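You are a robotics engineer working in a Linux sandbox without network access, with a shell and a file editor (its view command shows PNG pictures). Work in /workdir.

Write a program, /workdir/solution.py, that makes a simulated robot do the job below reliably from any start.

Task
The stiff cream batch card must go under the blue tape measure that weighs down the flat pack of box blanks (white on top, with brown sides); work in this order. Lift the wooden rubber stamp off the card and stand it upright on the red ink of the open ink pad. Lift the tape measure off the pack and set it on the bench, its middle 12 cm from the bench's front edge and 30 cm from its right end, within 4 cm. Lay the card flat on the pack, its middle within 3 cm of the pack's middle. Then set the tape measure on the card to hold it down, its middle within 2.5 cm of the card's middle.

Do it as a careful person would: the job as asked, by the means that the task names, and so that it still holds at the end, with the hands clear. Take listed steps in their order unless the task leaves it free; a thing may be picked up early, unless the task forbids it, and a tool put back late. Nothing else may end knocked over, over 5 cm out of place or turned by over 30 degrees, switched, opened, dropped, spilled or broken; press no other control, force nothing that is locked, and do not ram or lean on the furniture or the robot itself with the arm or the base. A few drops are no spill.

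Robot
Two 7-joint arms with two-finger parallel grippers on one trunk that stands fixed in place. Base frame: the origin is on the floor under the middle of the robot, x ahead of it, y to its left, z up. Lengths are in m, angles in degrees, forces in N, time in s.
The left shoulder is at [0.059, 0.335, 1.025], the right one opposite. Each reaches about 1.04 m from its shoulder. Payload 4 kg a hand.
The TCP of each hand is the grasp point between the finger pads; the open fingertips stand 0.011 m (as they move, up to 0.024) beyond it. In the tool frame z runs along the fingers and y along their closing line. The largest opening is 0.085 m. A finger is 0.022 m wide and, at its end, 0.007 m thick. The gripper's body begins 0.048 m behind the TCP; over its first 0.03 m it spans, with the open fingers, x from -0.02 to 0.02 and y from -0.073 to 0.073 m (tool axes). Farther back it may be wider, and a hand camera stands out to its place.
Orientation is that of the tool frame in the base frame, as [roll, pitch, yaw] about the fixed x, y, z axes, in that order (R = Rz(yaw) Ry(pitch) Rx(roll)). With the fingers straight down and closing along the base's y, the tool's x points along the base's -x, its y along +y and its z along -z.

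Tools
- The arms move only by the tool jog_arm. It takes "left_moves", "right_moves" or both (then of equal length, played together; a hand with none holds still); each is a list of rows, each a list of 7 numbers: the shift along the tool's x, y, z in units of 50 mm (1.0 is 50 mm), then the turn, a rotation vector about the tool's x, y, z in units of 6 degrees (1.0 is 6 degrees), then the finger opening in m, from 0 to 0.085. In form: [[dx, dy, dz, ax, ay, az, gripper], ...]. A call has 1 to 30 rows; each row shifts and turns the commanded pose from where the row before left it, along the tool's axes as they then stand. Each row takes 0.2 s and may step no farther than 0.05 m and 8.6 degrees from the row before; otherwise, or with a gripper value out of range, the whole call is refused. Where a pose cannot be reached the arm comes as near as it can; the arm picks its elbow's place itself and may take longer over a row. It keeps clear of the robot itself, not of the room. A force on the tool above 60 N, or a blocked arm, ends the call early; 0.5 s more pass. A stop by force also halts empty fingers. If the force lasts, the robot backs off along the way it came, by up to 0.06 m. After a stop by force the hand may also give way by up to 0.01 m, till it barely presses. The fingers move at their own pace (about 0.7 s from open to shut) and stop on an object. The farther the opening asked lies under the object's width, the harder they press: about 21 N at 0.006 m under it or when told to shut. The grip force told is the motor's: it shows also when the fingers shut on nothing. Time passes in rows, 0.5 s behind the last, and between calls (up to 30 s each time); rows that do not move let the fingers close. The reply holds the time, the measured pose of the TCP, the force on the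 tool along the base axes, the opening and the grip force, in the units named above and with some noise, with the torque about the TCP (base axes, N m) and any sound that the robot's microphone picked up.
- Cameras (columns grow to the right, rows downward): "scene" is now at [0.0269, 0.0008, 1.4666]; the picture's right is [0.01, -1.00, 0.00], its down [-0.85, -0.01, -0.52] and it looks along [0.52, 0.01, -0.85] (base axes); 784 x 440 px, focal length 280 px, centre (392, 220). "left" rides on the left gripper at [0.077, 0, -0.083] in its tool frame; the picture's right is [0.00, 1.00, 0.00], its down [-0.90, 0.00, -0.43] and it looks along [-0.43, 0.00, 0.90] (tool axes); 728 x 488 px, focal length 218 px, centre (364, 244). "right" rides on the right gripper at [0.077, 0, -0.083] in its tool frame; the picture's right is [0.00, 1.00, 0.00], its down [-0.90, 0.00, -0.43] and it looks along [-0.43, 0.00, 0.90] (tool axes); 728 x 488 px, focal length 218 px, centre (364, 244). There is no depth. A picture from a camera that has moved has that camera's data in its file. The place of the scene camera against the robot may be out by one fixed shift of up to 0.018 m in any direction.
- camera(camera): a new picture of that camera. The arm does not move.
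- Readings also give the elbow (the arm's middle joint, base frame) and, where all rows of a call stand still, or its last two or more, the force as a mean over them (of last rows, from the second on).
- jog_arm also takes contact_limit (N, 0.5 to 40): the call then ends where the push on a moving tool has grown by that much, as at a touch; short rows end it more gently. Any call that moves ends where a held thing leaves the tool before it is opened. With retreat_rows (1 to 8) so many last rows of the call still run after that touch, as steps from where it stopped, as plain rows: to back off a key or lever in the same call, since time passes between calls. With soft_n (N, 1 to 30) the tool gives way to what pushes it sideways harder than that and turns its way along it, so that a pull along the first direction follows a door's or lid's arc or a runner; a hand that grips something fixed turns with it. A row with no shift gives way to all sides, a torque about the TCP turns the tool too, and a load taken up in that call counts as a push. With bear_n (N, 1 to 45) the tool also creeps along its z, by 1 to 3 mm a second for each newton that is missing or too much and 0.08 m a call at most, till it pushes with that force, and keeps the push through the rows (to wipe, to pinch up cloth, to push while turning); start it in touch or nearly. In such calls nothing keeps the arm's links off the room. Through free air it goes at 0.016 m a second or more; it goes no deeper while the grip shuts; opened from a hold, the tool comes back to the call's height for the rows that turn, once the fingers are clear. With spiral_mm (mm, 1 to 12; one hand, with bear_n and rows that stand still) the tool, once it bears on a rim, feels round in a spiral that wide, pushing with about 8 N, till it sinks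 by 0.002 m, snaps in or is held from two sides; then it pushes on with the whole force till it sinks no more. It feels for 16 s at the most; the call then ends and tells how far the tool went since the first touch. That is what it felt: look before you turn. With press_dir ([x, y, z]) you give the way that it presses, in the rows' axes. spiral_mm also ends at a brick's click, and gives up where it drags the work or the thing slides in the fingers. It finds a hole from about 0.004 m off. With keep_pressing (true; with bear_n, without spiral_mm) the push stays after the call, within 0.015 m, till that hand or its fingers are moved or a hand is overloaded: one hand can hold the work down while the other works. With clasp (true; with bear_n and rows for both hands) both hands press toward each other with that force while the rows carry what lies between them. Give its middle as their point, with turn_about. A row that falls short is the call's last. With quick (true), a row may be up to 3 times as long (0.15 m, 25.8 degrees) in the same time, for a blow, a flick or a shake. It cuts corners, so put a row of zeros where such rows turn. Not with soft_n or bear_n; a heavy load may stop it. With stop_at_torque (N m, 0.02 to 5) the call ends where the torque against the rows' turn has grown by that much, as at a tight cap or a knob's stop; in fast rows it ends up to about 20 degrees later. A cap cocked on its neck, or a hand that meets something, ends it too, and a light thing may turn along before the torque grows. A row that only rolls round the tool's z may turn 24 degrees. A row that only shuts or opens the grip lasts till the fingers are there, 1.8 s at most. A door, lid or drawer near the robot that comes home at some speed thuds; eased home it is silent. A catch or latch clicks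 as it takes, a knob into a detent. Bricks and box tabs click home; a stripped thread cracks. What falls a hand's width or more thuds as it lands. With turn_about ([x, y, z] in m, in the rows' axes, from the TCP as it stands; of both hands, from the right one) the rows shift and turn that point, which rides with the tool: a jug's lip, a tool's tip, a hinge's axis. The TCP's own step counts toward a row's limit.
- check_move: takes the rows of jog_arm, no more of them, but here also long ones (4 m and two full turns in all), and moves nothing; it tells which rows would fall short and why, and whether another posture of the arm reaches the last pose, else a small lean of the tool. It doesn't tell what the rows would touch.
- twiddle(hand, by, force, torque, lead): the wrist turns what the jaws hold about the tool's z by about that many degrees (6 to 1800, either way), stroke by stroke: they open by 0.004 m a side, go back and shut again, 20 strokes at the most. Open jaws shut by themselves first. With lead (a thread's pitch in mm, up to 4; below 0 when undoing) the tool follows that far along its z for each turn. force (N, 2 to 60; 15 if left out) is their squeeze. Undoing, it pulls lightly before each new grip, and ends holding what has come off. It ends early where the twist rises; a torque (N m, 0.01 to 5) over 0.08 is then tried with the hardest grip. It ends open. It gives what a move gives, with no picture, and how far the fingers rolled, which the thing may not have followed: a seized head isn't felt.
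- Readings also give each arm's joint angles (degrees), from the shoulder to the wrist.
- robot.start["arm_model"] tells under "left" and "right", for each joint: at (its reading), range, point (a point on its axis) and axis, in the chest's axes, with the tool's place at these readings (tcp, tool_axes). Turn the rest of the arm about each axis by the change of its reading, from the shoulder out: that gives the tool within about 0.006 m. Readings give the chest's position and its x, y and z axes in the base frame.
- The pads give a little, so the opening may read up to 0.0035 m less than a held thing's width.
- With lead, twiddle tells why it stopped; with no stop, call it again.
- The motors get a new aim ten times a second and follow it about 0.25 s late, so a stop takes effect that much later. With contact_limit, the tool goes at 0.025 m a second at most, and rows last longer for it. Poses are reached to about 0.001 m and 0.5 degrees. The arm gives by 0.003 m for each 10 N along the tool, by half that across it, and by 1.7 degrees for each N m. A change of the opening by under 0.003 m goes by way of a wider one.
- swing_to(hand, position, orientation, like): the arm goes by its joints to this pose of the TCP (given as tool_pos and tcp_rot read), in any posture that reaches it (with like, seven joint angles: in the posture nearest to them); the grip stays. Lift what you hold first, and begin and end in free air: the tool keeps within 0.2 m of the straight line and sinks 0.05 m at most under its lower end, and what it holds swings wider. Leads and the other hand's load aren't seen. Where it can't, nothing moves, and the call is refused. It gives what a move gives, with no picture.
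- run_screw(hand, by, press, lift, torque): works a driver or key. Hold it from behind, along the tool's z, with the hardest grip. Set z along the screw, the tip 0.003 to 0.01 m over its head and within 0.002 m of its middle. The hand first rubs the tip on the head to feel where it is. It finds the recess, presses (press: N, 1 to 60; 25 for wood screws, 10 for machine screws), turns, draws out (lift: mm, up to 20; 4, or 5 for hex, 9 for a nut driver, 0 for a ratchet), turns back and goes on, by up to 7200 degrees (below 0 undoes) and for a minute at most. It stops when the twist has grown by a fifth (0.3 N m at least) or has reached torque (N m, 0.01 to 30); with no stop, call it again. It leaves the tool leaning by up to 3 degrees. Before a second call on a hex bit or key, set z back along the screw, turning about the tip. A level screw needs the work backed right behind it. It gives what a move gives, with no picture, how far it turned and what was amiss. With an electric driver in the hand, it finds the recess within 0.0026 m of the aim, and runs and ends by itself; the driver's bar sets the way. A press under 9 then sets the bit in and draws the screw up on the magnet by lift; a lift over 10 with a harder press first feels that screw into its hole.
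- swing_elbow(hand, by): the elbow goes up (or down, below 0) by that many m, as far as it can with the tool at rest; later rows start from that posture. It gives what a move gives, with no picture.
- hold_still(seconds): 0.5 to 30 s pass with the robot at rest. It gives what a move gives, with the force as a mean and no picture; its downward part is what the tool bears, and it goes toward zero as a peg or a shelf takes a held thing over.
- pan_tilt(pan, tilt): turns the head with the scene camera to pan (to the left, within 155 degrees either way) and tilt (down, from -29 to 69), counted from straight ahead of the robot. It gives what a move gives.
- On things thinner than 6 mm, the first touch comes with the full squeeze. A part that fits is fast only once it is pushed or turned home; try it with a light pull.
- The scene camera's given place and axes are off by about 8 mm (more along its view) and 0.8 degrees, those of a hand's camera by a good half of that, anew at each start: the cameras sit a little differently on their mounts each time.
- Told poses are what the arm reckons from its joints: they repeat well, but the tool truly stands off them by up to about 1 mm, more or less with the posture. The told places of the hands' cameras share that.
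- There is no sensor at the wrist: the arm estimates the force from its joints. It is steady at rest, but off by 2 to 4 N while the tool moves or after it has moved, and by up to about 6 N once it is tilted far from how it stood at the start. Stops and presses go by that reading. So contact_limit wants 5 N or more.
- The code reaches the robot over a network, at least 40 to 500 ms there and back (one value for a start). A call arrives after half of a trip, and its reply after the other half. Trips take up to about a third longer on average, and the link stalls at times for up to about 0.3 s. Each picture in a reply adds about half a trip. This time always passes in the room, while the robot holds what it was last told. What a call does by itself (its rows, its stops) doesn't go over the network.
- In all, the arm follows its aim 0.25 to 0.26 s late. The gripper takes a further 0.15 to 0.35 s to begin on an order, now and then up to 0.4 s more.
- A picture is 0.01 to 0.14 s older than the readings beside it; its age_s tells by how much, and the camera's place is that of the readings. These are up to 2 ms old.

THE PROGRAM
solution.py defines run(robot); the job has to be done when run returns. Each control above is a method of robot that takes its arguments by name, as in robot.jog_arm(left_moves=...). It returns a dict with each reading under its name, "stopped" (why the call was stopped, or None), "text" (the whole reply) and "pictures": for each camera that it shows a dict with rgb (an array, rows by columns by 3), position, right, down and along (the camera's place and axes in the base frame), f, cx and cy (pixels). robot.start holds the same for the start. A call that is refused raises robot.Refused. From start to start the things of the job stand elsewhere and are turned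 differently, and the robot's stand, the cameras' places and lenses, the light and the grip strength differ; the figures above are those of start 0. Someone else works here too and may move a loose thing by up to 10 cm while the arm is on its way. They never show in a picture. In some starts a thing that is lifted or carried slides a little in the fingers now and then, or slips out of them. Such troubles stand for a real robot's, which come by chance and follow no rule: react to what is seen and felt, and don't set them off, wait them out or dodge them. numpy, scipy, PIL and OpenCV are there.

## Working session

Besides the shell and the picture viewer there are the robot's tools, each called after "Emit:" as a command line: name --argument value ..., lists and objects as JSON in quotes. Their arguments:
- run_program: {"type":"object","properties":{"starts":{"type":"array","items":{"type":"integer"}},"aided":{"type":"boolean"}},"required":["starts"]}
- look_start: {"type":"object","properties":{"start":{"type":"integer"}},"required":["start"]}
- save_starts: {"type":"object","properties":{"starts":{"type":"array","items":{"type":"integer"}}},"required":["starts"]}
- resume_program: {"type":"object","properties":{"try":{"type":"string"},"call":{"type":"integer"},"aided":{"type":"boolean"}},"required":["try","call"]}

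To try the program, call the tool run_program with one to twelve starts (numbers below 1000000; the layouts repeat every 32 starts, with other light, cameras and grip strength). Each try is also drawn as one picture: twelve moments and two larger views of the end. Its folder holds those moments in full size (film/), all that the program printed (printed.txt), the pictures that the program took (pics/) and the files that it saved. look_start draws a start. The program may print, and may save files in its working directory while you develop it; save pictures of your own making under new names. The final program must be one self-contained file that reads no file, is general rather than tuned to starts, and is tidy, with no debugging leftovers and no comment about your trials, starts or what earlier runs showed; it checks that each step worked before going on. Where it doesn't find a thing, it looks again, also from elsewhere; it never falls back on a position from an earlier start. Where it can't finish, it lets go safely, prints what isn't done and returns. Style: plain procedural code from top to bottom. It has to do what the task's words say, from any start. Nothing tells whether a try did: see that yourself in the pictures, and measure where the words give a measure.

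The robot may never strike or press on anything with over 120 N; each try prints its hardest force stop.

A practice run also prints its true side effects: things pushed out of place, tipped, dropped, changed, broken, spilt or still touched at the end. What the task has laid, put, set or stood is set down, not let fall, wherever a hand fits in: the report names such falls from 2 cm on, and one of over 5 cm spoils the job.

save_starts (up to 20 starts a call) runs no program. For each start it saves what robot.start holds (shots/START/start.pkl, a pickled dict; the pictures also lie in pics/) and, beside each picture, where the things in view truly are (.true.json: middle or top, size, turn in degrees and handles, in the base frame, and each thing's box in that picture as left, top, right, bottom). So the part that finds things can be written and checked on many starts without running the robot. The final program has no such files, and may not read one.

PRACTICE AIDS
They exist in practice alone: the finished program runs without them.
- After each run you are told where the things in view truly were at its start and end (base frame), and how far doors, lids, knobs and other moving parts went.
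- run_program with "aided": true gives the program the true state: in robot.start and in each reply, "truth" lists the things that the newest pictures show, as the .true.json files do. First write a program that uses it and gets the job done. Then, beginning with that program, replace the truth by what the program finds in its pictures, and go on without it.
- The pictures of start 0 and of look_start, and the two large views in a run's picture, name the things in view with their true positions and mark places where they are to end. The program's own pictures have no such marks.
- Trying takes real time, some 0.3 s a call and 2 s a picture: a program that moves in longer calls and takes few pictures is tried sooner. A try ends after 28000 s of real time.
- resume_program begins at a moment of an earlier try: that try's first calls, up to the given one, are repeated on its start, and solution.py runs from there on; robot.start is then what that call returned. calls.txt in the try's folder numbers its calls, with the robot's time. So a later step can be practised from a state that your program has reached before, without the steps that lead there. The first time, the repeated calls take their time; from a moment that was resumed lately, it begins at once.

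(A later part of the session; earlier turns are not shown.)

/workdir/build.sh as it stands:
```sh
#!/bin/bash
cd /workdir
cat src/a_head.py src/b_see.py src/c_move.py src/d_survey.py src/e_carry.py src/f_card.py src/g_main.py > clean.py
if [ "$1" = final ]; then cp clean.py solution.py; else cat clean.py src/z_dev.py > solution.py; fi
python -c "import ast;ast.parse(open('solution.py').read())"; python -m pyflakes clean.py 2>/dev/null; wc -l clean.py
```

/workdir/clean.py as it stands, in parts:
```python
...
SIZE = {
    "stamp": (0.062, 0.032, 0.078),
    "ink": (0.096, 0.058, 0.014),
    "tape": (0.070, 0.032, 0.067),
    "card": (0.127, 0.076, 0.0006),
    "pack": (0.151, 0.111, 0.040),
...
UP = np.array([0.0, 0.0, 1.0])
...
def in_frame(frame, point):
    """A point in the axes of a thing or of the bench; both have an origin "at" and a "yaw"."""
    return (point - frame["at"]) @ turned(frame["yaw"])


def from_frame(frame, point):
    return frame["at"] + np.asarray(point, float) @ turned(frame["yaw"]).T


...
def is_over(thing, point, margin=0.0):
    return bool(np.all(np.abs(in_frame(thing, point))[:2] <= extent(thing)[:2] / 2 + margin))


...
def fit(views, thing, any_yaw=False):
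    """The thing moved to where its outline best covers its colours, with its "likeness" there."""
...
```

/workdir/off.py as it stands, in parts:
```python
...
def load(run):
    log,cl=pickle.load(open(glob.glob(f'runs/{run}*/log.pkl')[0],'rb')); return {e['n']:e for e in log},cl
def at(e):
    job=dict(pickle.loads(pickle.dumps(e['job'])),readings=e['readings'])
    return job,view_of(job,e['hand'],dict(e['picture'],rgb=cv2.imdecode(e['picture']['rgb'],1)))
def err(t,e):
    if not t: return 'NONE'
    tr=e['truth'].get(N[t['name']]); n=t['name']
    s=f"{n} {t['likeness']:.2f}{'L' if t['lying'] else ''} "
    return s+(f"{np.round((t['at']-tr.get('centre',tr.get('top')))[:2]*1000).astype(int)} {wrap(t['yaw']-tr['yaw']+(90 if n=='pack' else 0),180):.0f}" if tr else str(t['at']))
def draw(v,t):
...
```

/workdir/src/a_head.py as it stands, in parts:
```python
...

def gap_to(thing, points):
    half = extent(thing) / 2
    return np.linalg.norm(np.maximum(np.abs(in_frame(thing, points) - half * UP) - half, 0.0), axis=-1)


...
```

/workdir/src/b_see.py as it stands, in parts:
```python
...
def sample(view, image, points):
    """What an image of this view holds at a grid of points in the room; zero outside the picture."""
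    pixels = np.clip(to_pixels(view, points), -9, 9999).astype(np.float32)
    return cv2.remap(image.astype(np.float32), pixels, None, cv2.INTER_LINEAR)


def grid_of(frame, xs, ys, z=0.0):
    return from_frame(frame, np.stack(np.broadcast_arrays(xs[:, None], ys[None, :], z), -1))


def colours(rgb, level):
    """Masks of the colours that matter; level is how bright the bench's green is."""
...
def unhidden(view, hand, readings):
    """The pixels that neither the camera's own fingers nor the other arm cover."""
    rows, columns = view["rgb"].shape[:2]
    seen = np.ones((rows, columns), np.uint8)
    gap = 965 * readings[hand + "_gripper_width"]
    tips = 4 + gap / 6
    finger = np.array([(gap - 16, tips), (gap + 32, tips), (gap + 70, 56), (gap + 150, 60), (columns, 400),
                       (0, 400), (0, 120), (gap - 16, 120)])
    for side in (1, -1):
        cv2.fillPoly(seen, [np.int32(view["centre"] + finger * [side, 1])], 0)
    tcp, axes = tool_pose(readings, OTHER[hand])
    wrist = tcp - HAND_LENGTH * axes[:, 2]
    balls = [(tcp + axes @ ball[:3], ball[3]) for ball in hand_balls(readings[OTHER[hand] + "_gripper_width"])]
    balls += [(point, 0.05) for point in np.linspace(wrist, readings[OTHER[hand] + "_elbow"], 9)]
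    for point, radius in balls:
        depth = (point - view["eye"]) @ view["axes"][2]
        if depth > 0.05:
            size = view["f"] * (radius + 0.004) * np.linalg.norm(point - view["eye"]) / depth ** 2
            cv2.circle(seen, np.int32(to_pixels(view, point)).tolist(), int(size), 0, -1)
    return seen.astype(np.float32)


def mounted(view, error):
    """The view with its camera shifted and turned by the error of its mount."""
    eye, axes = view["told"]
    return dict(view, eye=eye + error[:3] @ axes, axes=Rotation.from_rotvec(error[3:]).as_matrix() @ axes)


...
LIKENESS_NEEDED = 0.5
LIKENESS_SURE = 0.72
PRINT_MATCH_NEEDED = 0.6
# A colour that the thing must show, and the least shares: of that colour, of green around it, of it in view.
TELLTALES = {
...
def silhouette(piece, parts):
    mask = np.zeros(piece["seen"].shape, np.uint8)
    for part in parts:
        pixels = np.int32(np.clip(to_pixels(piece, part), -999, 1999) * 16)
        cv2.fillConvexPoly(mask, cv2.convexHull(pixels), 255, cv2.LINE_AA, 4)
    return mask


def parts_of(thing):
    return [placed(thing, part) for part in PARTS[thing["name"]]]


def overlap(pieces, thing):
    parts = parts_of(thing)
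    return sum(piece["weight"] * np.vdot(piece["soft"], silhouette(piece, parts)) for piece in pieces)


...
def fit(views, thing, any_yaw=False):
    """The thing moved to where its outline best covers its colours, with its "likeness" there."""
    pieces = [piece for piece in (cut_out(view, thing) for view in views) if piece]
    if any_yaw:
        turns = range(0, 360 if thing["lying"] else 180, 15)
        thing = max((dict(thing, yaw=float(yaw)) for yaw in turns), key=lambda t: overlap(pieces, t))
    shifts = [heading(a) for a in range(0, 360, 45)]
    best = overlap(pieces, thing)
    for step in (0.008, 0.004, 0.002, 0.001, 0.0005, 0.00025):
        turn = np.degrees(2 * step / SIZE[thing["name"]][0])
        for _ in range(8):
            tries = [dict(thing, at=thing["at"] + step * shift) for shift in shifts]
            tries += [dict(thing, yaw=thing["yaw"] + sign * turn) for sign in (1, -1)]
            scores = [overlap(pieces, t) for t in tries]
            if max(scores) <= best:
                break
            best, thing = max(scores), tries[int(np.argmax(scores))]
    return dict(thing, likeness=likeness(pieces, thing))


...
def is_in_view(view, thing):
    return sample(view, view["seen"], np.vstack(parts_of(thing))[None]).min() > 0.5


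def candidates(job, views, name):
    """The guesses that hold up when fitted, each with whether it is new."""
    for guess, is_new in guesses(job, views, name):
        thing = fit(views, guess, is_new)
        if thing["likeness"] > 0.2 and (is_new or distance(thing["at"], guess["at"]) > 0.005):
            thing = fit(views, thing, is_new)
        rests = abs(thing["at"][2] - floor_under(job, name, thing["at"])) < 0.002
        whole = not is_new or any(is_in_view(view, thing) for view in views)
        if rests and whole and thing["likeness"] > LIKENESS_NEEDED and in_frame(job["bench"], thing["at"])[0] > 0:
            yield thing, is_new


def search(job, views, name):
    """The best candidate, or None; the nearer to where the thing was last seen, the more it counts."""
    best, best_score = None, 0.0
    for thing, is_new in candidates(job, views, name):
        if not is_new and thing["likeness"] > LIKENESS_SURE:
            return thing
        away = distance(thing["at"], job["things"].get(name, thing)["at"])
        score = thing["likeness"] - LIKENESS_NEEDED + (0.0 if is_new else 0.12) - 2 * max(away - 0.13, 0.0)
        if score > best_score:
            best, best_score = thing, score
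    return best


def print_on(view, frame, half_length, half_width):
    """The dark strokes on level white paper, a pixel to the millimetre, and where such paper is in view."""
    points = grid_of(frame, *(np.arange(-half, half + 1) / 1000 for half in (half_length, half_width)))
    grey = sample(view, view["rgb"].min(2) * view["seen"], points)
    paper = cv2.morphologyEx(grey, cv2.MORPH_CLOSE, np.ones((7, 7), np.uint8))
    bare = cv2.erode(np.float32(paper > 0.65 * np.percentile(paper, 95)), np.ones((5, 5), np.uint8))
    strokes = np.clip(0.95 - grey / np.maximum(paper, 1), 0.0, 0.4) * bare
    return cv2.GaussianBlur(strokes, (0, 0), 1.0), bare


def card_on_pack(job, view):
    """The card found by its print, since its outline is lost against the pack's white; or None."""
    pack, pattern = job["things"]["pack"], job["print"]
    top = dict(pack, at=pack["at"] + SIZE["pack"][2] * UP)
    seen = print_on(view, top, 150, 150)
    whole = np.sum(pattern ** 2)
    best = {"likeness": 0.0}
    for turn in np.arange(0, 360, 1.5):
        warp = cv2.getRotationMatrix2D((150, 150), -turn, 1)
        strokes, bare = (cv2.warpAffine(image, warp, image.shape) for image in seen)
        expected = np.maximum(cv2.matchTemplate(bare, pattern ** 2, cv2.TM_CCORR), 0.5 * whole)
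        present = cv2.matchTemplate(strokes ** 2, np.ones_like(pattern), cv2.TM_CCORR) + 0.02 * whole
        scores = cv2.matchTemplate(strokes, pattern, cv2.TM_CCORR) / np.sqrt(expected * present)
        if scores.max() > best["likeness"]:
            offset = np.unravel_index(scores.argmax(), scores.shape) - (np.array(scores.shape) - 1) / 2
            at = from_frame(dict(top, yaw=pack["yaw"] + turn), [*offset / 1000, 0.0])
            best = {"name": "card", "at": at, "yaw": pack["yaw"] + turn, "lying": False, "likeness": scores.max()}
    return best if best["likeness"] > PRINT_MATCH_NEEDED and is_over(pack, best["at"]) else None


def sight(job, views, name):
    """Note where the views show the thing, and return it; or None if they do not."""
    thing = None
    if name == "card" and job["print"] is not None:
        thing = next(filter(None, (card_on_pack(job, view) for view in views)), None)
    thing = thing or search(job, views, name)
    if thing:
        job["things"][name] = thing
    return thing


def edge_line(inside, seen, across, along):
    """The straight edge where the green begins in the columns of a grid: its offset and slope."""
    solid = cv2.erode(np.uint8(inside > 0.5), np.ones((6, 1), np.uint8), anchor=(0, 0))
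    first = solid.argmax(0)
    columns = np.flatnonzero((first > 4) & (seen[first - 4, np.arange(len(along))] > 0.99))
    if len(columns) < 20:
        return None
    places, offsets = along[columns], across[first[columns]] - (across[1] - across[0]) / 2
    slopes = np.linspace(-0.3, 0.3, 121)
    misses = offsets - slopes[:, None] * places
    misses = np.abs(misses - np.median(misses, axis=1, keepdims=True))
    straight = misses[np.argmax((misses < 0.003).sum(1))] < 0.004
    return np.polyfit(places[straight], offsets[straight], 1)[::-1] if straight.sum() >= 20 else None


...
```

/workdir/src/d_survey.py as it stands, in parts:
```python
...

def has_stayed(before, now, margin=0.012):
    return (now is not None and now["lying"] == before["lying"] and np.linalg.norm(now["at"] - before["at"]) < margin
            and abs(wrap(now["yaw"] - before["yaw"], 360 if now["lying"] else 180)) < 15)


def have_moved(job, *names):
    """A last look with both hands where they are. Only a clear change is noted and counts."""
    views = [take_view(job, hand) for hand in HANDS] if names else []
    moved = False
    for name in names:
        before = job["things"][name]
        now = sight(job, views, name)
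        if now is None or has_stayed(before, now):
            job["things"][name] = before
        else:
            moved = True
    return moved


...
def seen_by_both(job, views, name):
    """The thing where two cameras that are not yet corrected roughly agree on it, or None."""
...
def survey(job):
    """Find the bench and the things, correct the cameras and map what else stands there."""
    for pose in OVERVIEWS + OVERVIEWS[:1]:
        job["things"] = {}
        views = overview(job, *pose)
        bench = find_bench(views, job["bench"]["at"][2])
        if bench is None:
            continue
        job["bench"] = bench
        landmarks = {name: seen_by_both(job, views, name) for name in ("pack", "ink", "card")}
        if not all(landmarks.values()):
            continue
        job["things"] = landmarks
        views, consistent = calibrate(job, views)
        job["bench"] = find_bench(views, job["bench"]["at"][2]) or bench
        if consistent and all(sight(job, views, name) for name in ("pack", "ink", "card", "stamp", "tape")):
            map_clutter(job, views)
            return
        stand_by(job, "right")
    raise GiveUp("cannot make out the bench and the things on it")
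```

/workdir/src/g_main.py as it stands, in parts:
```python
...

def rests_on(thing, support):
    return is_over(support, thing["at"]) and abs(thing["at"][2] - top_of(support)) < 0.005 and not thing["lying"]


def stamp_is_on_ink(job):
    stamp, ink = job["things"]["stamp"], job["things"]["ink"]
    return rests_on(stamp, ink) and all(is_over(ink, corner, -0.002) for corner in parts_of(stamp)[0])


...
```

View /workdir/view/m.png

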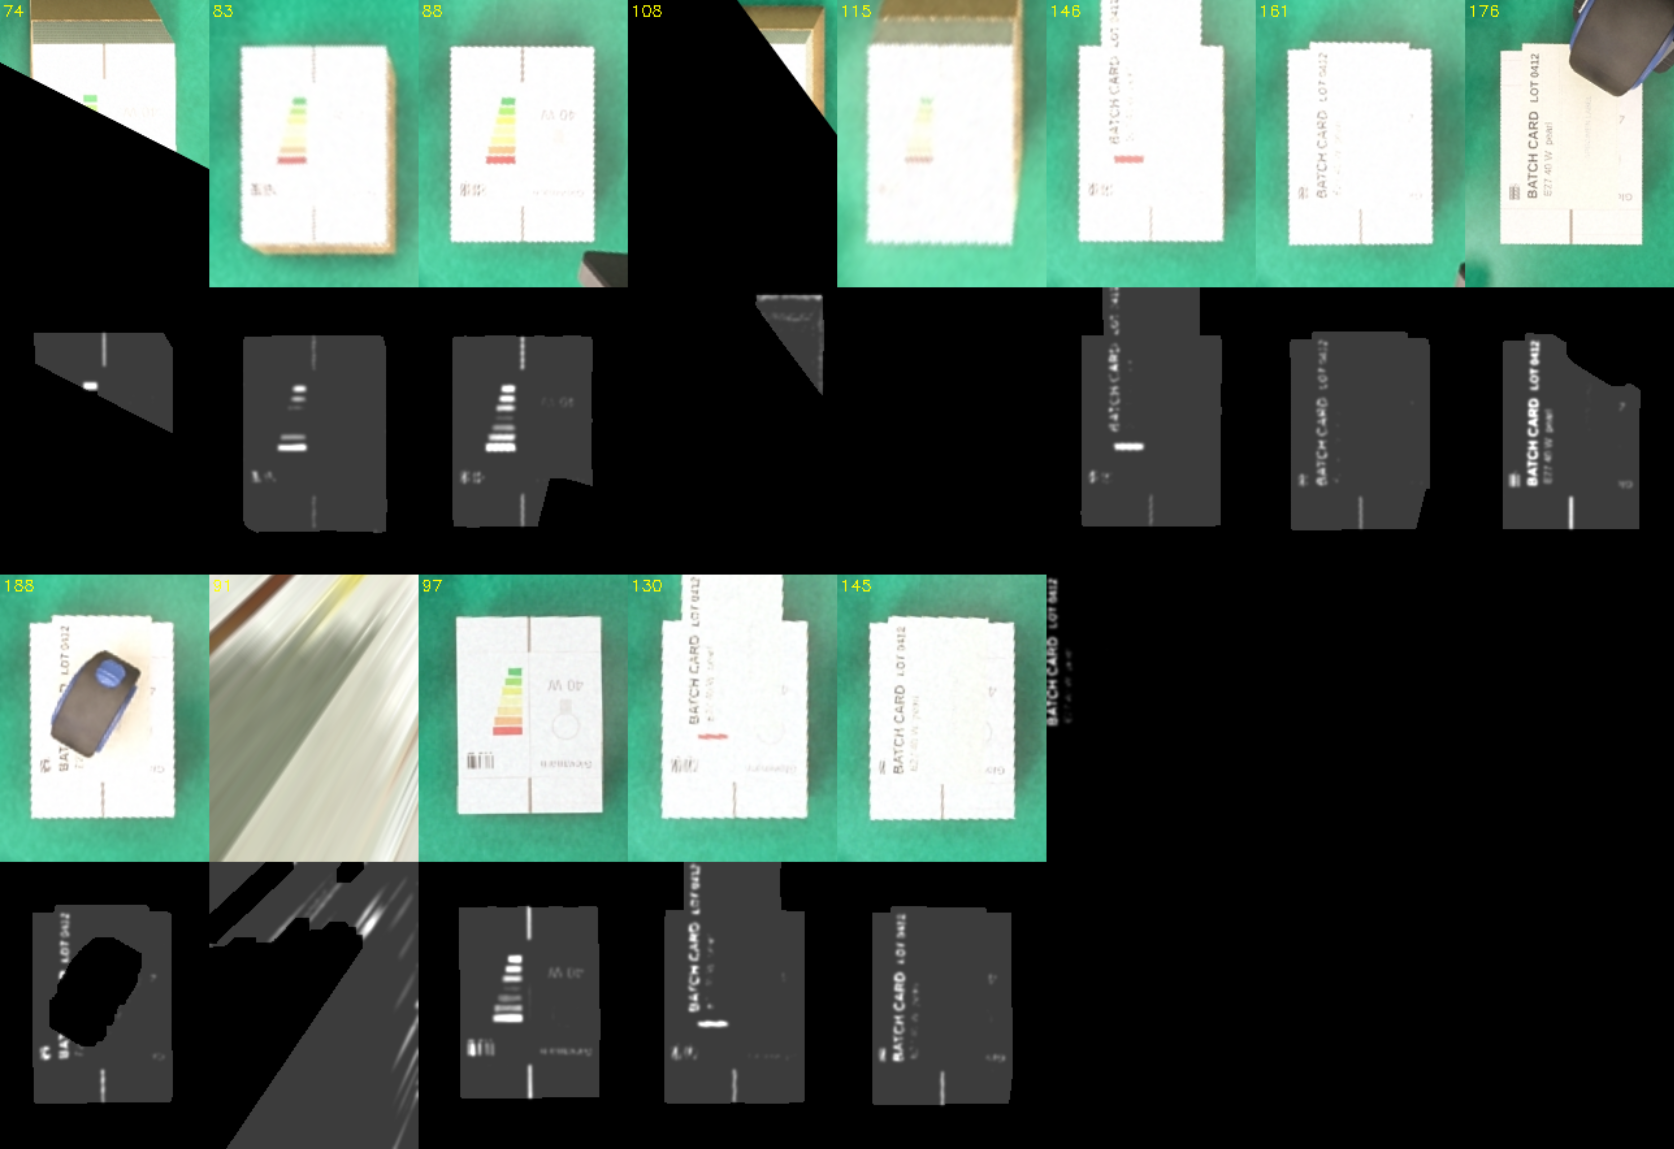

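```bash
cd /workdir; cat > t11.py <<'E'
from off import *
import sys
run=sys.argv[1]; name=sys.argv[2]
L,_=load(run); ims=[]
for n in map(int,sys.argv[3:]):
    job,v=at(L[n]); t=job['things'][name]
    d=draw(v,t); f=fit([v],t); print(n,v['hand'],err(f,L[n]))
    full=cv2.resize((v['rgb'][:,:,::-1]*(0.5+0.5*v['seen'][...,None])).astype(np.uint8),(388,260),interpolation=cv2.INTER_AREA)
    ims.append(np.hstack([full,d]))
while len(ims)%2: ims.append(np.zeros_like(ims[0]))
cv2.imwrite('view/m.png',np.vstack([np.hstack(ims[i:i+2]) for i in range(0,len(ims),2)]))
E
python t11.py 013_start1/ card 72 73 75 76 2>&1 | tail -5; sed -i "s#runs/{run}\*/log.pkl#runs/{run}/log.pkl')+glob.glob(f'runs/{run}*/log.pkl#; s#glob.glob(f'runs/{run}/log.pkl')+glob.glob(f'runs/{run}\*/log.pkl')\[0\]#(glob.glob(f'runs/{run}/log.pkl')+glob.glob(f'runs/{run}*/log.pkl'))[0]#" off.py; grep -n glob off.py; python t11.py 013_start1 card 72 73 75 76
```

```text
        ~~~~^^^^^
  File "/workdir/off.py", line 7, in load
    log,cl=pickle.load(open(glob.glob(f'runs/{run}*/log.pkl')[0],'rb')); return {e['n']:e for e in log},cl
                            ~~~~~~~~~~~~~~~~~~~~~~~~~~~~~~~~~^^^
IndexError: list index out of range
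1:import pickle,time,sys,glob
7:    log,cl=pickle.load(open((glob.glob(f'runs/{run}/log.pkl')+glob.glob(f'runs/{run}*/log.pkl'))[0],'rb')); return {e['n']:e for e in log},cl
72 left card 0.00 [-2  0] -1
73 right card 0.94 [-1 -6] -1
75 left card 0.00 [-2  0] -1
76 right card 0.91 [ -1 -21] -0
```

View /workdir/view/m.png

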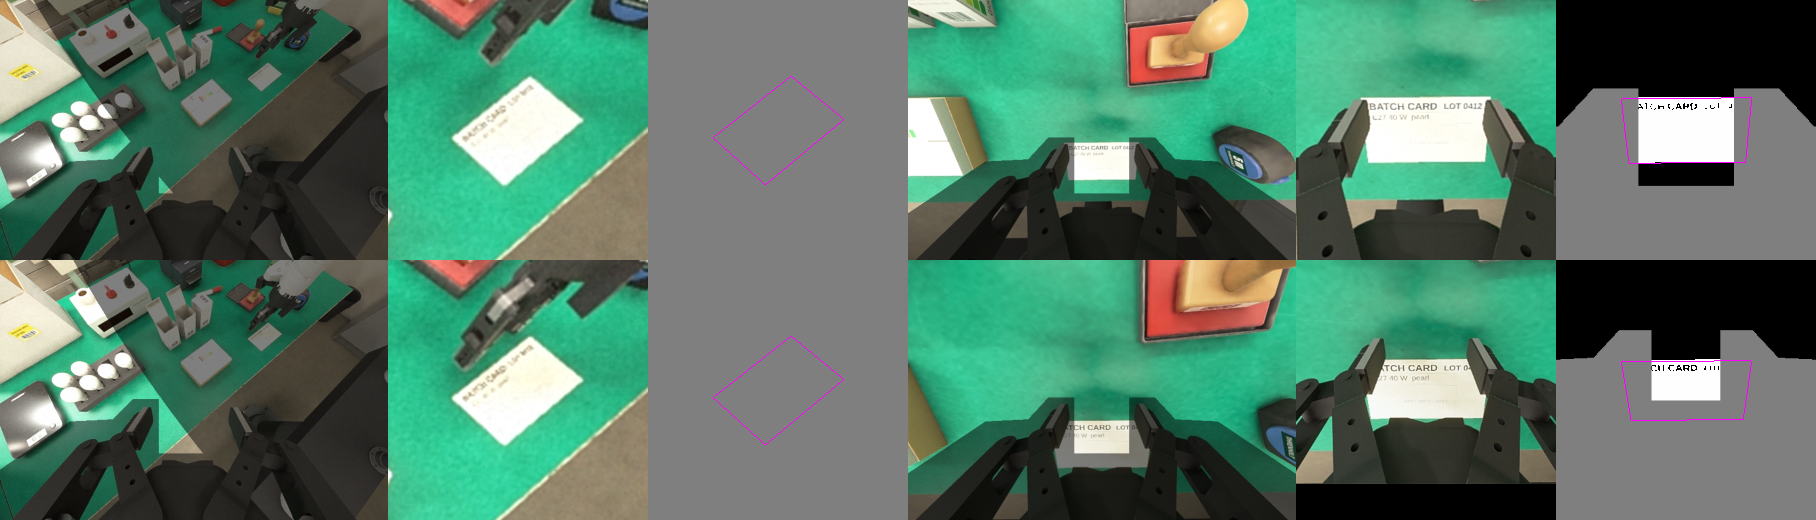

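```bash
cd /workdir; python - <<'E'
import re
p='src/b_see.py'; s=open(p).read()
old=s[s.index("    for point, radius in balls:\n        depth"):s.index("def mounted")]
new='''    pixels = np.stack(np.meshgrid(np.arange(columns), np.arange(rows)), -1)
    rays = np.dstack([(pixels - view["centre"]) / view["f"], np.ones((rows, columns))]) @ view["axes"]
    rays /= np.linalg.norm(rays, axis=2, keepdims=True)
    for point, radius in balls:
        offset = point - view["eye"]
        seen[rays @ offset > np.sqrt(max(offset @ offset - (radius + 0.004) ** 2, 0.0))] = 0
    return seen.astype(np.float32)


'''
s=s.replace(old,new)
s=s.replace('''    best = overlap(pieces, thing)
    for step in (0.008, 0.004, 0.002, 0.001, 0.0005, 0.00025):
        turn = np.degrees(2 * step / SIZE[thing["name"]][0])
        for _ in range(8):
            tries = [dict(thing, at=thing["at"] + step * shift) for shift in shifts]
            tries += [dict(thing, yaw=thing["yaw"] + sign * turn) for sign in (1, -1)]
            scores = [overlap(pieces, t) for t in tries]
            if max(scores) <= best:
''','''    best = overlap(pieces, thing)
    area = sum(piece["weight"] * silhouette(piece, parts_of(thing)).sum() for piece in pieces)
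    for step in (0.008, 0.004, 0.002, 0.001, 0.0005, 0.00025):
        share = step / SIZE[thing["name"]][0]
        for _ in range(8):
            tries = [dict(thing, at=thing["at"] + step * shift) for shift in shifts]
            tries += [dict(thing, yaw=thing["yaw"] + sign * np.degrees(2 * share)) for sign in (1, -1)]
            scores = [overlap(pieces, t) for t in tries]
            if max(scores) <= best + 0.03 * area * share:
''')
s=s.replace('''        whole = not is_new or any(is_in_view(view, thing) for view in views)
        if rests and whole and thing["likeness"] > LIKENESS_NEEDED and in_frame(job["bench"], thing["at"])[0] > 0:
''','''        whole = not is_new or any(is_in_view(view, thing) for view in views)
        if rests and whole and thing["likeness"] > LIKENESS_NEEDED and has_room(job, thing):
''')
s=s.replace('''def candidates(job''','''def has_room(job, thing):
    """Whether its middle is over the bench, and the card is not where the pack stands."""
    pack = job["things"].get("pack")
    clashes = thing["name"] == "card" and pack is not None and is_over(pack, thing["at"], 0.03)
    return in_frame(job["bench"], thing["at"])[0] > 0 and not clashes


def candidates(job''')
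old=s[s.index("def print_on"):s.index("def edge_line")]
new='''def print_on(view, frame, half_length, half_width):
    """Level pictures, a pixel to the millimetre, of dark strokes on white paper, of that paper and of colours."""
    points = grid_of(frame, *(np.arange(-half, half + 1) / 1000 for half in (half_length, half_width)))
    grey = sample(view, view["rgb"].min(2) * view["seen"], points)
    paper = cv2.morphologyEx(grey, cv2.MORPH_CLOSE, np.ones((7, 7), np.uint8))
    bare = cv2.erode(np.float32(paper > 0.65 * np.percentile(paper, 95)), np.ones((5, 5), np.uint8))
    strokes = np.clip(0.95 - grey / np.maximum(paper, 1), 0.0, 0.4) * bare
    coloured = sample(view, (view["masks"]["green"] | view["masks"]["red"]) * view["seen"], points)
    return cv2.GaussianBlur(strokes, (0, 0), 1.0), bare, coloured


def card_on_pack(job, view):
    """The best place on the pack for the card's print, since its outline is lost against the pack's white."""
    pack, pattern = job["things"]["pack"], job["print"]
    top = dict(pack, at=pack["at"] + SIZE["pack"][2] * UP)
    seen = print_on(view, top, 150, 150)
    whole, sheet = np.sum(pattern ** 2), np.ones_like(pattern)
    best = {"likeness": 0.0}
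    for turn in np.arange(0, 360, 1.5):
        warp = cv2.getRotationMatrix2D((150, 150), -turn, 1)
        strokes, bare, coloured = (cv2.warpAffine(image, warp, image.shape) for image in seen)
        expected = np.maximum(cv2.matchTemplate(bare, pattern ** 2, cv2.TM_CCORR), 0.5 * whole)
        present = cv2.matchTemplate(strokes ** 2, sheet, cv2.TM_CCORR) + 0.02 * whole
        scores = cv2.matchTemplate(strokes, pattern, cv2.TM_CCORR) / np.sqrt(expected * present)
        scores -= 6 * cv2.matchTemplate(coloured, sheet, cv2.TM_CCORR) / sheet.size
        offset = np.unravel_index(scores.argmax(), scores.shape) - (np.array(scores.shape) - 1) / 2
        at = from_frame(dict(top, yaw=pack["yaw"] + turn), [*offset / 1000, 0.0])
        if scores.max() > best["likeness"] and is_over(pack, at):
            best = {"name": "card", "at": at, "yaw": pack["yaw"] + turn, "lying": False, "likeness": scores.max()}
    return best


def sight(job, views, name):
    """Note where the views show the thing, and return it; or None if they do not."""
    thing = None
    if name == "card" and job["print"] is not None and job["things"][name]["at"][2] > job["bench"]["at"][2] + 0.02:
        thing = max((card_on_pack(job, view) for view in views), key=lambda card: card["likeness"])
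    if thing is None or thing["likeness"] < PRINT_MATCH_NEEDED:
        thing = search(job, views, name)
    if thing:
        job["things"][name] = thing
    return thing


'''
s=s.replace(old,new)
open(p,'w').write(s)
E
./build.sh; cat > t12.py <<'E'
from off import *
from multiprocessing import Pool
def one(a):
    run,n=a; e=Ls[run][n]; job,v=at(e); job['print']=Ps[run]
    c=card_on_pack(job,v); tr=e['truth']['batch card']['centre']
    return run,n,v['hand'],round(float(c['likeness']),2),(np.round((c['at']-tr)[:2]*1000).astype(int) if 'at' in c else None),abs(tr[2]-0.82)<0.004
Ls={};Ps={};jobs=[]
for run in ('009_start7','013_start13','013_start19','013_start16','013_start1'):
    L,_=load(run); Ls[run]=L
    es=[e for e in L.values() if e['job']['print'] is not None]
    Ps[run]=es[-1]['job']['print']
    if run.startswith('009'):
        job,v=at(L[131]); card=fit([v],job['things']['card']); Ps[run]=print_on(v,card,59,33)[0]
    jobs+=[(run,e['n']) for e in es[:60]]
cv2.setNumThreads(1)
with Pool(8) as p: R=p.map(one,jobs)
print('off pack', sorted([r[3] for r in R if not r[5]])[::-1][:15], len(R))
print([r[:4] for r in R if not r[5] and r[3]>0.55])
for r in R:
    if r[5]: print(r[:5])
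E
nproc; time python t12.py
```

```text
1295 clean.py
2
off pack [0.76, 0.7, 0.67, 0.65, 0.65, 0.64, 0.64, 0.63, 0.62, 0.62, 0.62, 0.61, 0.61, 0.6, 0.6] 200
[('009_start7', 58, 'right', 0.67), ('009_start7', 70, 'right', 0.62), ('009_start7', 82, 'right', 0.6), ('009_start7', 94, 'right', 0.58), ('009_start7', 101, 'right', 0.56), ('009_start7', 104, 'right', 0.62), ('009_start7', 114, 'right', 0.58), ('009_start7', 121, 'right', 0.64), ('009_start7', 124, 'right', 0.58), ('013_start13', 93, 'right', 0.56), ('013_start13', 114, 'left', 0.7), ('013_start13', 126, 'right', 0.58), ('013_start13', 132, 'right', 0.76), ('013_start19', 70, 'left', 0.6), ('013_start19', 87, 'left', 0.58), ('013_start19', 88, 'right', 0.64), ('013_start19', 90, 'left', 0.58), ('013_start19', 91, 'right', 0.61), ('013_start19', 116, 'right', 0.65), ('013_start19', 122, 'left', 0.58), ('013_start16', 74, 'left', 0.59), ('013_start16', 82, 'left', 0.59), ('013_start16', 90, 'left', 0.6), ('013_start16', 98, 'left', 0.59), ('013_start16', 106, 'left', 0.61), ('013_start16', 114, 'left', 0.59), ('013_start16', 122, 'left', 0.62), ('013_start1', 73, 'right', 0.56), ('013_start1', 78, 'right', 0.65), ('013_start1', 89, 'left', 0.6), ('013_start1', 93, 'right', 0.6), ('013_start1', 130, 'left', 0.57), ('013_start1', 140, 'left', 0.56), ('013_start1', 187, 'left', 0.63)]
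('009_start7', 148, 'left', 0.88, array([1, 1]))
('009_start7', 150, 'left', 0.92, array([ 2, -1]))
('009_start7', 154, 'right', 0.89, array([ 0, -2]))
('009_start7', 162, 'left', 0.91, array([2, 2]))
('009_start7', 164, 'left', 0.94, array([2, 0]))
('009_start7', 168, 'right', 0.16, array([-13, -39]))
('009_start7', 175, 'right', 0.92, array([-1,  0]))
('009_start7', 184, 'left', 0.85, array([2, 2]))
('009_start7', 186, 'left', 0.79, array([2, 1]))
('009_start7', 188, 'left', 0.87, array([1, 2]))
('009_start7', 192, 'left', 0.5, array([-33,  -6]))
('009_start7', 193, 'right', 0.51, array([2, 1]))
('009_start7', 196, 'left', 0.89, array([1, 1]))
('009_start7', 199, 'right', 0.75, array([0, 4]))
('013_start13', 146, 'left', 0.9, array([0, 1]))
('013_start13', 148, 'left', 0.95, array([0, 0]))
('013_start13', 151, 'left', 0.23, array([44, 59]))
('013_start13', 152, 'right', 0.63, array([1, 3]))
('013_start13', 154, 'left', 0.01, array([ 15, -12]))
('013_start13', 155, 'right', 0.15, array([-24, -11]))
('013_start13', 161, 'left', 0.92, array([0, 1]))
('013_start13', 163, 'left', 0.94, array([0, 1]))
('013_start13', 167, 'right', 0.6, array([-14, -38]))
('013_start13', 169, 'left', 0.8, array([0, 1]))
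('013_start13', 170, 'right', 0.0, array([ 18, -56]))
('013_start13', 176, 'right', 0.95, array([-1,  3]))
('013_start13', 178, 'left', 0.65, array([2, 1]))
('013_start13', 179, 'right', 0.64, array([-3,  4]))
('013_start13', 188, 'left', 0.93, array([0, 2]))
('013_start13', 192, 'right', 0.94, array([0, 2]))
('013_start19', 130, 'left', 0.94, array([0, 0]))
('013_start19', 132, 'left', 0.96, array([0, 0]))
('013_start19', 135, 'left', 0.45, array([ 1, 52]))
('013_start19', 136, 'right', 0.02, array([-16,  -9]))
('013_start19', 138, 'left', 0.01, array([-52, -22]))
('013_start19', 139, 'right', 0.26, array([-13,  90]))
('013_start19', 145, 'left', 0.95, array([0, 1]))
('013_start19', 147, 'left', 0.96, array([0, 1]))
('013_start19', 150, 'left', 0.0, None)
('013_start19', 152, 'left', 0.0, None)
('013_start19', 153, 'right', 0.0, array([ -5, -27]))
('013_start19', 159, 'left', 0.95, array([-1,  1]))
('013_start19', 161, 'left', 0.49, array([3, 2]))
('013_start19', 162, 'right', 0.09, array([-11, -33]))
('013_start19', 169, 'left', 0.93, array([-1,  0]))
('013_start19', 172, 'right', 0.7, array([0, 3]))
real	2m13.528s
user	4m21.411s
sys	0m2.157s
```

```bash
cd /workdir; python - <<'E'
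p='src/d_survey.py'; s=open(p).read()
i=s.index("def has_stayed"); j=s.index("def have_moved")
hs=s[i:j]; s=s[:i]+s[j:]
s=s.replace('''        if now is None or has_stayed(before, now):
''','''        if now is None or now["likeness"] < LIKENESS_SURE or has_stayed(before, now):
''')
s=s.replace('''        landmarks = {name: seen_by_both(job, views, name) for name in ("pack", "ink", "card")}
        if not all(landmarks.values()):
            continue
        job["things"] = landmarks
''','''        for name in ("pack", "ink", "card"):
            if thing := seen_by_both(job, views, name):
                job["things"][name] = thing
        if len(job["things"]) < 3:
            continue
''')
open(p,'w').write(s)
p='src/g_main.py'; s=open(p).read()
i=s.index("def rests_on"); j=s.index("def stamp_is_on_ink")
ro=s[i:j]; s=s[:i]+s[j:]
open(p,'w').write(s)
p='src/a_head.py'; s=open(p).read()
s=s.replace("def gap_to(",ro+hs+"def gap_to(")
open(p,'w').write(s)
p='src/b_see.py'; s=open(p).read()
s=s.replace("PRINT_MATCH_NEEDED = 0.6\n","PRINT_MATCH_NEEDED = 0.62         # where the card was last seen\nPRINT_MATCH_SURE = 0.78\n")
old=s[s.index("def sight("):s.index("def edge_line")]
new='''def sight(job, views, name):
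    """Note where the views show the thing, and return it; or None if they do not."""
    before, thing = job["things"].get(name), None
    if name == "card" and job["print"] is not None and before["at"][2] > job["bench"]["at"][2] + 0.02:
        for card in filter(None, (card_on_pack(job, view) for view in views)):
            if card["likeness"] > (PRINT_MATCH_NEEDED if has_stayed(before, card) else PRINT_MATCH_SURE):
                thing = card
                break
    thing = thing or search(job, views, name)
    if thing:
        job["things"][name] = thing
    return thing


'''
s=s.replace(old,new)
s=s.replace('''    best = {"likeness": 0.0}
''','''    best, best_score = None, 0.0
''').replace('''        if scores.max() > best["likeness"] and is_over(pack, at):
            best = {"name": "card", "at": at, "yaw": pack["yaw"] + turn, "lying": False, "likeness": scores.max()}
''','''        if scores.max() > best_score and is_over(pack, at):
            best_score = scores.max()
            best = {"name": "card", "at": at, "yaw": pack["yaw"] + turn, "lying": False, "likeness": best_score}
''')
open(p,'w').write(s)
E
./build.sh
```

```text
1300 clean.py
```

Emit:
run_program --starts '[16,1,2,3,4,5]' --aided true

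```text
start 16: the program ran to its end; ended at 309 s after 160 calls; force stops 0; side effects: none; picture: runs/014_start16/film.png
truly, at the start (base frame, m): rubber stamp middle [0.59, -0.08, 0.82], turned -90.0 degrees; pad top [0.916, -0.246, 0.794], turned -3.0 degrees; tape measure middle [0.65, 0.16, 0.853], turned -90.0 degrees; checking bench top top [0.64, 0.25, 0.78], turned -90.0 degrees; batch card middle [0.59, -0.08, 0.78], turned -90.0 degrees; pack of box blanks middle [0.65, 0.2, 0.8], turned 0.0 degrees; sample box flap middle [0.817, 0.08, 0.876], turned to -0.0 degrees (shut 0.0, open 150.0)
truly, at the end (base frame, m): rubber stamp middle [0.92, -0.246, 0.833], turned 179.0 degrees; pad top [0.916, -0.246, 0.794], turned -3.0 degrees; tape measure middle [0.651, 0.183, 0.854], turned -118.0 degrees; checking bench top top [0.64, 0.25, 0.78], turned -90.0 degrees; batch card middle [0.649, 0.183, 0.82], turned -90.0 degrees; pack of box blanks middle [0.65, 0.2, 0.8], turned 0.0 degrees; light bulb middle [0.819, 0.427, 0.83], turned -70.0 degrees; light bulb middle [0.819, 0.489, 0.83], turned -90.0 degrees; light bulb middle [0.819, 0.551, 0.83], turned -110.0 degrees
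truly, parts that move: sample box flap turns from 0 (shut) to 150 (open) degrees: -0 at the start, -0 to -0 on the way, -0 at the end; empty bulb box flap turns from 0 (shut) to 150 (open) degrees: 125 at the start, 125 to 125 on the way, 125 at the end; empty bulb box flap turns from 0 (shut) to 150 (open) degrees: 125 at the start, 125 to 125 on the way, 125 at the end; print button slides from 0 (shut) to 4 (open) mm: -0 at the start, -0 to -0 on the way, -0 at the end; empty bulb box flap turns from 0 (shut) to 150 (open) degrees: 125 at the start, 125 to 125 on the way, 125 at the end; printer lid turns from 0 (shut) to 100 (open) degrees: -0 at the start, -0 to -0 on the way, -0 at the end; voltage dial turns from 0 (shut) to 120 (open) degrees: 60 at the start, 60 to 60 on the way, 60 at the end
Done.
7 steps [160 309s] END cpu 22

start 1: the program ran to its end; ended at 304 s after 167 calls; force stops 0; side effects: none; picture: runs/014_start1/film.png
truly, at the start (base frame, m): rubber stamp middle [0.54, -0.03, 0.82], turned -90.0 degrees; pad top [0.706, -0.119, 0.794], turned -85.0 degrees; tape measure middle [0.6, 0.21, 0.853], turned -90.0 degrees; checking bench top top [0.59, 0.3, 0.78], turned -90.0 degrees; batch card middle [0.54, -0.03, 0.78], turned -90.0 degrees; pack of box blanks middle [0.6, 0.25, 0.8], turned 0.0 degrees; sample box flap middle [0.767, 0.13, 0.876], turned to -0.0 degrees (shut 0.0, open 150.0); empty bulb box flap middle [0.813, 0.21, 0.901], turned to 125.0 degrees (shut 0.0, open 150.0); empty bulb box middle [0.77, 0.21, 0.828], turned -90.0 degrees; sample box middle [0.77, 0.13, 0.828], turned -90.0 degrees; empty bulb box flap middle [0.813, 0.29, 0.901], turned to 125.0 degrees (shut 0.0, open 150.0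); empty bulb box middle [0.77, 0.29, 0.828], turned -90.0 degrees
truly, at the end (base frame, m): rubber stamp middle [0.706, -0.12, 0.833], turned -87.0 degrees; pad top [0.706, -0.119, 0.794], turned -85.0 degrees; tape measure middle [0.6, 0.235, 0.854], turned -121.0 degrees; checking bench top top [0.59, 0.3, 0.78], turned -90.0 degrees; batch card middle [0.601, 0.232, 0.82], turned -91.0 degrees; pack of box blanks middle [0.6, 0.25, 0.8], turned 0.0 degrees; light bulb middle [0.769, 0.477, 0.83], turned -70.0 degrees; light bulb middle [0.769, 0.539, 0.83], turned -90.0 degrees; empty bulb box flap middle [0.813, 0.29, 0.901], turned to 125.0 degrees (shut 0.0, open 150.0); empty bulb box middle [0.77, 0.29, 0.828], turned -90.0 degrees; sponge middle [0.78, -0.38, 0.796]; light bulb middle [0.769, 0.601, 0.83], turned -110.0 degrees; empty bulb box flap middle [0.813, 0.21, 0.901], turned to 125.0 degrees (shut 0.0, open 150.0); empty bulb box middle [0.77, 0.21, 0.828], turned -90.0 degrees
truly, parts that move: sample box flap turns from 0 (shut) to 150 (open) degrees: -0 at the start, -0 to -0 on the way, -0 at the end; empty bulb box flap turns from 0 (shut) to 150 (open) degrees: 125 at the start, 125 to 125 on the way, 125 at the end; empty bulb box flap turns from 0 (shut) to 150 (open) degrees: 125 at the start, 125 to 125 on the way, 125 at the end; empty bulb box flap turns from 0 (shut) to 150 (open) degrees: 125 at the start, 125 to 125 on the way, 125 at the end; print button slides from 0 (shut) to 4 (open) mm: -0 at the start, -0 to -0 on the way, -0 at the end
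Done.
7 steps [167 304s] END cpu 23

start 2: the program ran to its end; ended at 295 s after 142 calls; force stops 0; side effects: none; picture: runs/014_start2/film.png
truly, at the start (base frame, m): rubber stamp middle [0.59, 0.02, 0.82], turned -90.0 degrees; pad top [0.856, -0.149, 0.794], turned -71.0 degrees; tape measure middle [0.65, 0.26, 0.853], turned -90.0 degrees; checking bench top top [0.64, 0.35, 0.78], turned -90.0 degrees; batch card middle [0.59, 0.02, 0.78], turned -90.0 degrees; pack of box blanks middle [0.65, 0.3, 0.8], turned 0.0 degrees
truly, at the end (base frame, m): rubber stamp middle [0.853, -0.146, 0.833], turned -68.0 degrees; pad top [0.856, -0.149, 0.794], turned -71.0 degrees; tape measure middle [0.648, 0.28, 0.854], turned -59.0 degrees; checking bench top top [0.64, 0.35, 0.78], turned -90.0 degrees; batch card middle [0.649, 0.282, 0.82], turned -90.0 degrees; pack of box blanks middle [0.65, 0.3, 0.8], turned 0.0 degrees; light bulb middle [0.819, 0.527, 0.83], turned -70.0 degrees; empty bulb box flap middle [0.863, 0.34, 0.901], turned to 125.0 degrees (shut 0.0, open 150.0); empty bulb box middle [0.82, 0.34, 0.828], turned -90.0 degrees
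truly, parts that move: sample box flap turns from 0 (shut) to 150 (open) degrees: -0 at the start, -0 to -0 on the way, -0 at the end; empty bulb box flap turns from 0 (shut) to 150 (open) degrees: 125 at the start, 125 to 125 on the way, 125 at the end; empty bulb box flap turns from 0 (shut) to 150 (open) degrees: 125 at the start, 125 to 125 on the way, 125 at the end; empty bulb box flap turns from 0 (shut) to 150 (open) degrees: 125 at the start, 125 to 125 on the way, 125 at the end; spray bottle trigger turns from 0 (shut) to 20 (open) degrees: -0 at the start, -0 to -0 on the way, -0 at the end; print button slides from 0 (shut) to 4 (open) mm: -0 at the start, -0 to -0 on the way, -0 at the end; voltage dial turns from 0 (shut) to 120 (open) degrees: 60 at the start, 60 to 60 on the way, 60 at the end
Done.
6 steps [142 295s] END cpu 23

start 3: the program ran to its end; ended at 342 s after 142 calls; force stops 0; side effects: none; picture: runs/014_start3/film.png
truly, at the start (base frame, m): rubber stamp middle [0.59, -0.03, 0.82], turned -90.0 degrees; pad top [0.808, -0.138, 0.794], turned 156.0 degrees; tape measure middle [0.65, 0.21, 0.853], turned -90.0 degrees; checking bench top top [0.64, 0.3, 0.78], turned -90.0 degrees; batch card middle [0.59, -0.03, 0.78], turned -90.0 degrees; pack of box blanks middle [0.65, 0.25, 0.8], turned 0.0 degrees; sample box flap middle [0.817, 0.13, 0.876], turned to -0.0 degrees (shut 0.0, open 150.0); sample box middle [0.82, 0.13, 0.828], turned -90.0 degrees
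truly, at the end (base frame, m): rubber stamp middle [0.812, -0.138, 0.833], turned 156.0 degrees; pad top [0.809, -0.138, 0.794], turned 156.0 degrees; tape measure middle [0.652, 0.231, 0.854], turned -60.0 degrees; checking bench top top [0.64, 0.3, 0.78], turned -90.0 degrees; batch card middle [0.651, 0.232, 0.82], turned -90.0 degrees; pack of box blanks middle [0.65, 0.25, 0.8], turned 0.0 degrees; light bulb middle [0.819, 0.477, 0.83], turned -70.0 degrees; light bulb middle [0.819, 0.539, 0.83], turned -90.0 degrees
truly, parts that move: sample box flap turns from 0 (shut) to 150 (open) degrees: -0 at the start, -0 to -0 on the way, -0 at the end; empty bulb box flap turns from 0 (shut) to 150 (open) degrees: 125 at the start, 125 to 125 on the way, 125 at the end; empty bulb box flap turns from 0 (shut) to 150 (open) degrees: 125 at the start, 125 to 125 on the way, 125 at the end; empty bulb box flap turns from 0 (shut) to 150 (open) degrees: 125 at the start, 125 to 125 on the way, 125 at the end; print button slides from 0 (shut) to 4 (open) mm: -0 at the start, -0 to -0 on the way, -0 at the end; spray bottle trigger turns from 0 (shut) to 20 (open) degrees: -0 at the start, -0 to -0 on the way, -0 at the end
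Done.
6 steps [142 342s] END cpu 23

start 4: the program ran to its end; ended at 296 s after 148 calls; force stops 0; side effects: none; picture: runs/014_start4/film.png
truly, at the start (base frame, m): rubber stamp middle [0.54, 0.02, 0.82], turned -90.0 degrees; pad top [0.674, -0.078, 0.794], turned -105.0 degrees; tape measure middle [0.6, 0.26, 0.853], turned -90.0 degrees; checking bench top top [0.59, 0.35, 0.78], turned -90.0 degrees; batch card middle [0.54, 0.02, 0.78], turned -90.0 degrees; pack of box blanks middle [0.6, 0.3, 0.8], turned 0.0 degrees; ink pad middle [0.709, -0.087, 0.788], turned -105.0 degrees; sample box flap middle [0.767, 0.18, 0.876], turned to -0.0 degrees (shut 0.0, open 150.0)
truly, at the end (base frame, m): rubber stamp middle [0.672, -0.078, 0.833], turned -105.0 degrees; pad top [0.674, -0.078, 0.794], turned -105.0 degrees; tape measure middle [0.598, 0.282, 0.854], turned -60.0 degrees; checking bench top top [0.59, 0.35, 0.78], turned -90.0 degrees; batch card middle [0.599, 0.28, 0.82], turned -90.0 degrees; pack of box blanks middle [0.6, 0.3, 0.8], turned 0.0 degrees; empty bulb box flap middle [0.813, 0.34, 0.901], turned to 125.0 degrees (shut 0.0, open 150.0); light bulb middle [0.769, 0.527, 0.83], turned -70.0 degrees; empty bulb box middle [0.77, 0.34, 0.828], turned -90.0 degrees; empty bulb box flap middle [0.813, 0.26, 0.901], turned to 125.0 degrees (shut 0.0, open 150.0); light bulb middle [0.769, 0.589, 0.83], turned -90.0 degrees; empty bulb box middle [0.77, 0.26, 0.828], turned -90.0 degrees; sponge middle [0.78, -0.33, 0.796]; sample box flap middle [0.767, 0.18, 0.876], turned to -0.0 degrees (shut 0.0, open 150.0); light bulb middle [0.769, 0.651, 0.83], turned -110.0 degrees
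truly, parts that move: sample box flap turns from 0 (shut) to 150 (open) degrees: -0 at the start, -0 to -0 on the way, -0 at the end; empty bulb box flap turns from 0 (shut) to 150 (open) degrees: 125 at the start, 125 to 125 on the way, 125 at the end; empty bulb box flap turns from 0 (shut) to 150 (open) degrees: 125 at the start, 125 to 125 on the way, 125 at the end; empty bulb box flap turns from 0 (shut) to 150 (open) degrees: 125 at the start, 125 to 125 on the way, 125 at the end; print button slides from 0 (shut) to 4 (open) mm: -0 at the start, -0 to -0 on the way, -0 at the end; voltage dial turns from 0 (shut) to 120 (open) degrees: 60 at the start, 60 to 60 on the way, 60 at the end
Done.
6 steps [148 296s] END cpu 23

start 5: the program ran to its end; ended at 289 s after 141 calls; force stops 0; side effects: none; picture: runs/014_start5/film.png
truly, at the start (base frame, m): rubber stamp middle [0.59, -0.03, 0.82], turned -90.0 degrees; pad top [0.733, -0.012, 0.794], turned -104.0 degrees; tape measure middle [0.65, 0.21, 0.853], turned -90.0 degrees; batch card middle [0.59, -0.03, 0.78], turned -90.0 degrees; pack of box blanks middle [0.65, 0.25, 0.8], turned 0.0 degrees
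truly, at the end (base frame, m): rubber stamp middle [0.732, -0.011, 0.833], turned -103.0 degrees; pad top [0.733, -0.012, 0.794], turned -104.0 degrees; tape measure middle [0.648, 0.261, 0.854], turned -60.0 degrees; batch card middle [0.648, 0.263, 0.82], turned -90.0 degrees; pack of box blanks middle [0.65, 0.25, 0.8], turned 0.0 degrees; light bulb middle [0.819, 0.477, 0.83], turned -70.0 degrees; light bulb middle [0.819, 0.539, 0.83], turned -90.0 degrees
truly, parts that move: sample box flap turns from 0 (shut) to 150 (open) degrees: -0 at the start, -0 to -0 on the way, -0 at the end; empty bulb box flap turns from 0 (shut) to 150 (open) degrees: 125 at the start, 125 to 125 on the way, 125 at the end; empty bulb box flap turns from 0 (shut) to 150 (open) degrees: 125 at the start, 125 to 125 on the way, 125 at the end; empty bulb box flap turns from 0 (shut) to 150 (open) degrees: 125 at the start, 125 to 125 on the way, 125 at the end; print button slides from 0 (shut) to 4 (open) mm: -0 at the start, -0 to -0 on the way, -0 at the end; voltage dial turns from 0 (shut) to 120 (open) degrees: 60 at the start, 60 to 60 on the way, 60 at the end
Done.
6 steps [141 289s] END cpu 22
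```

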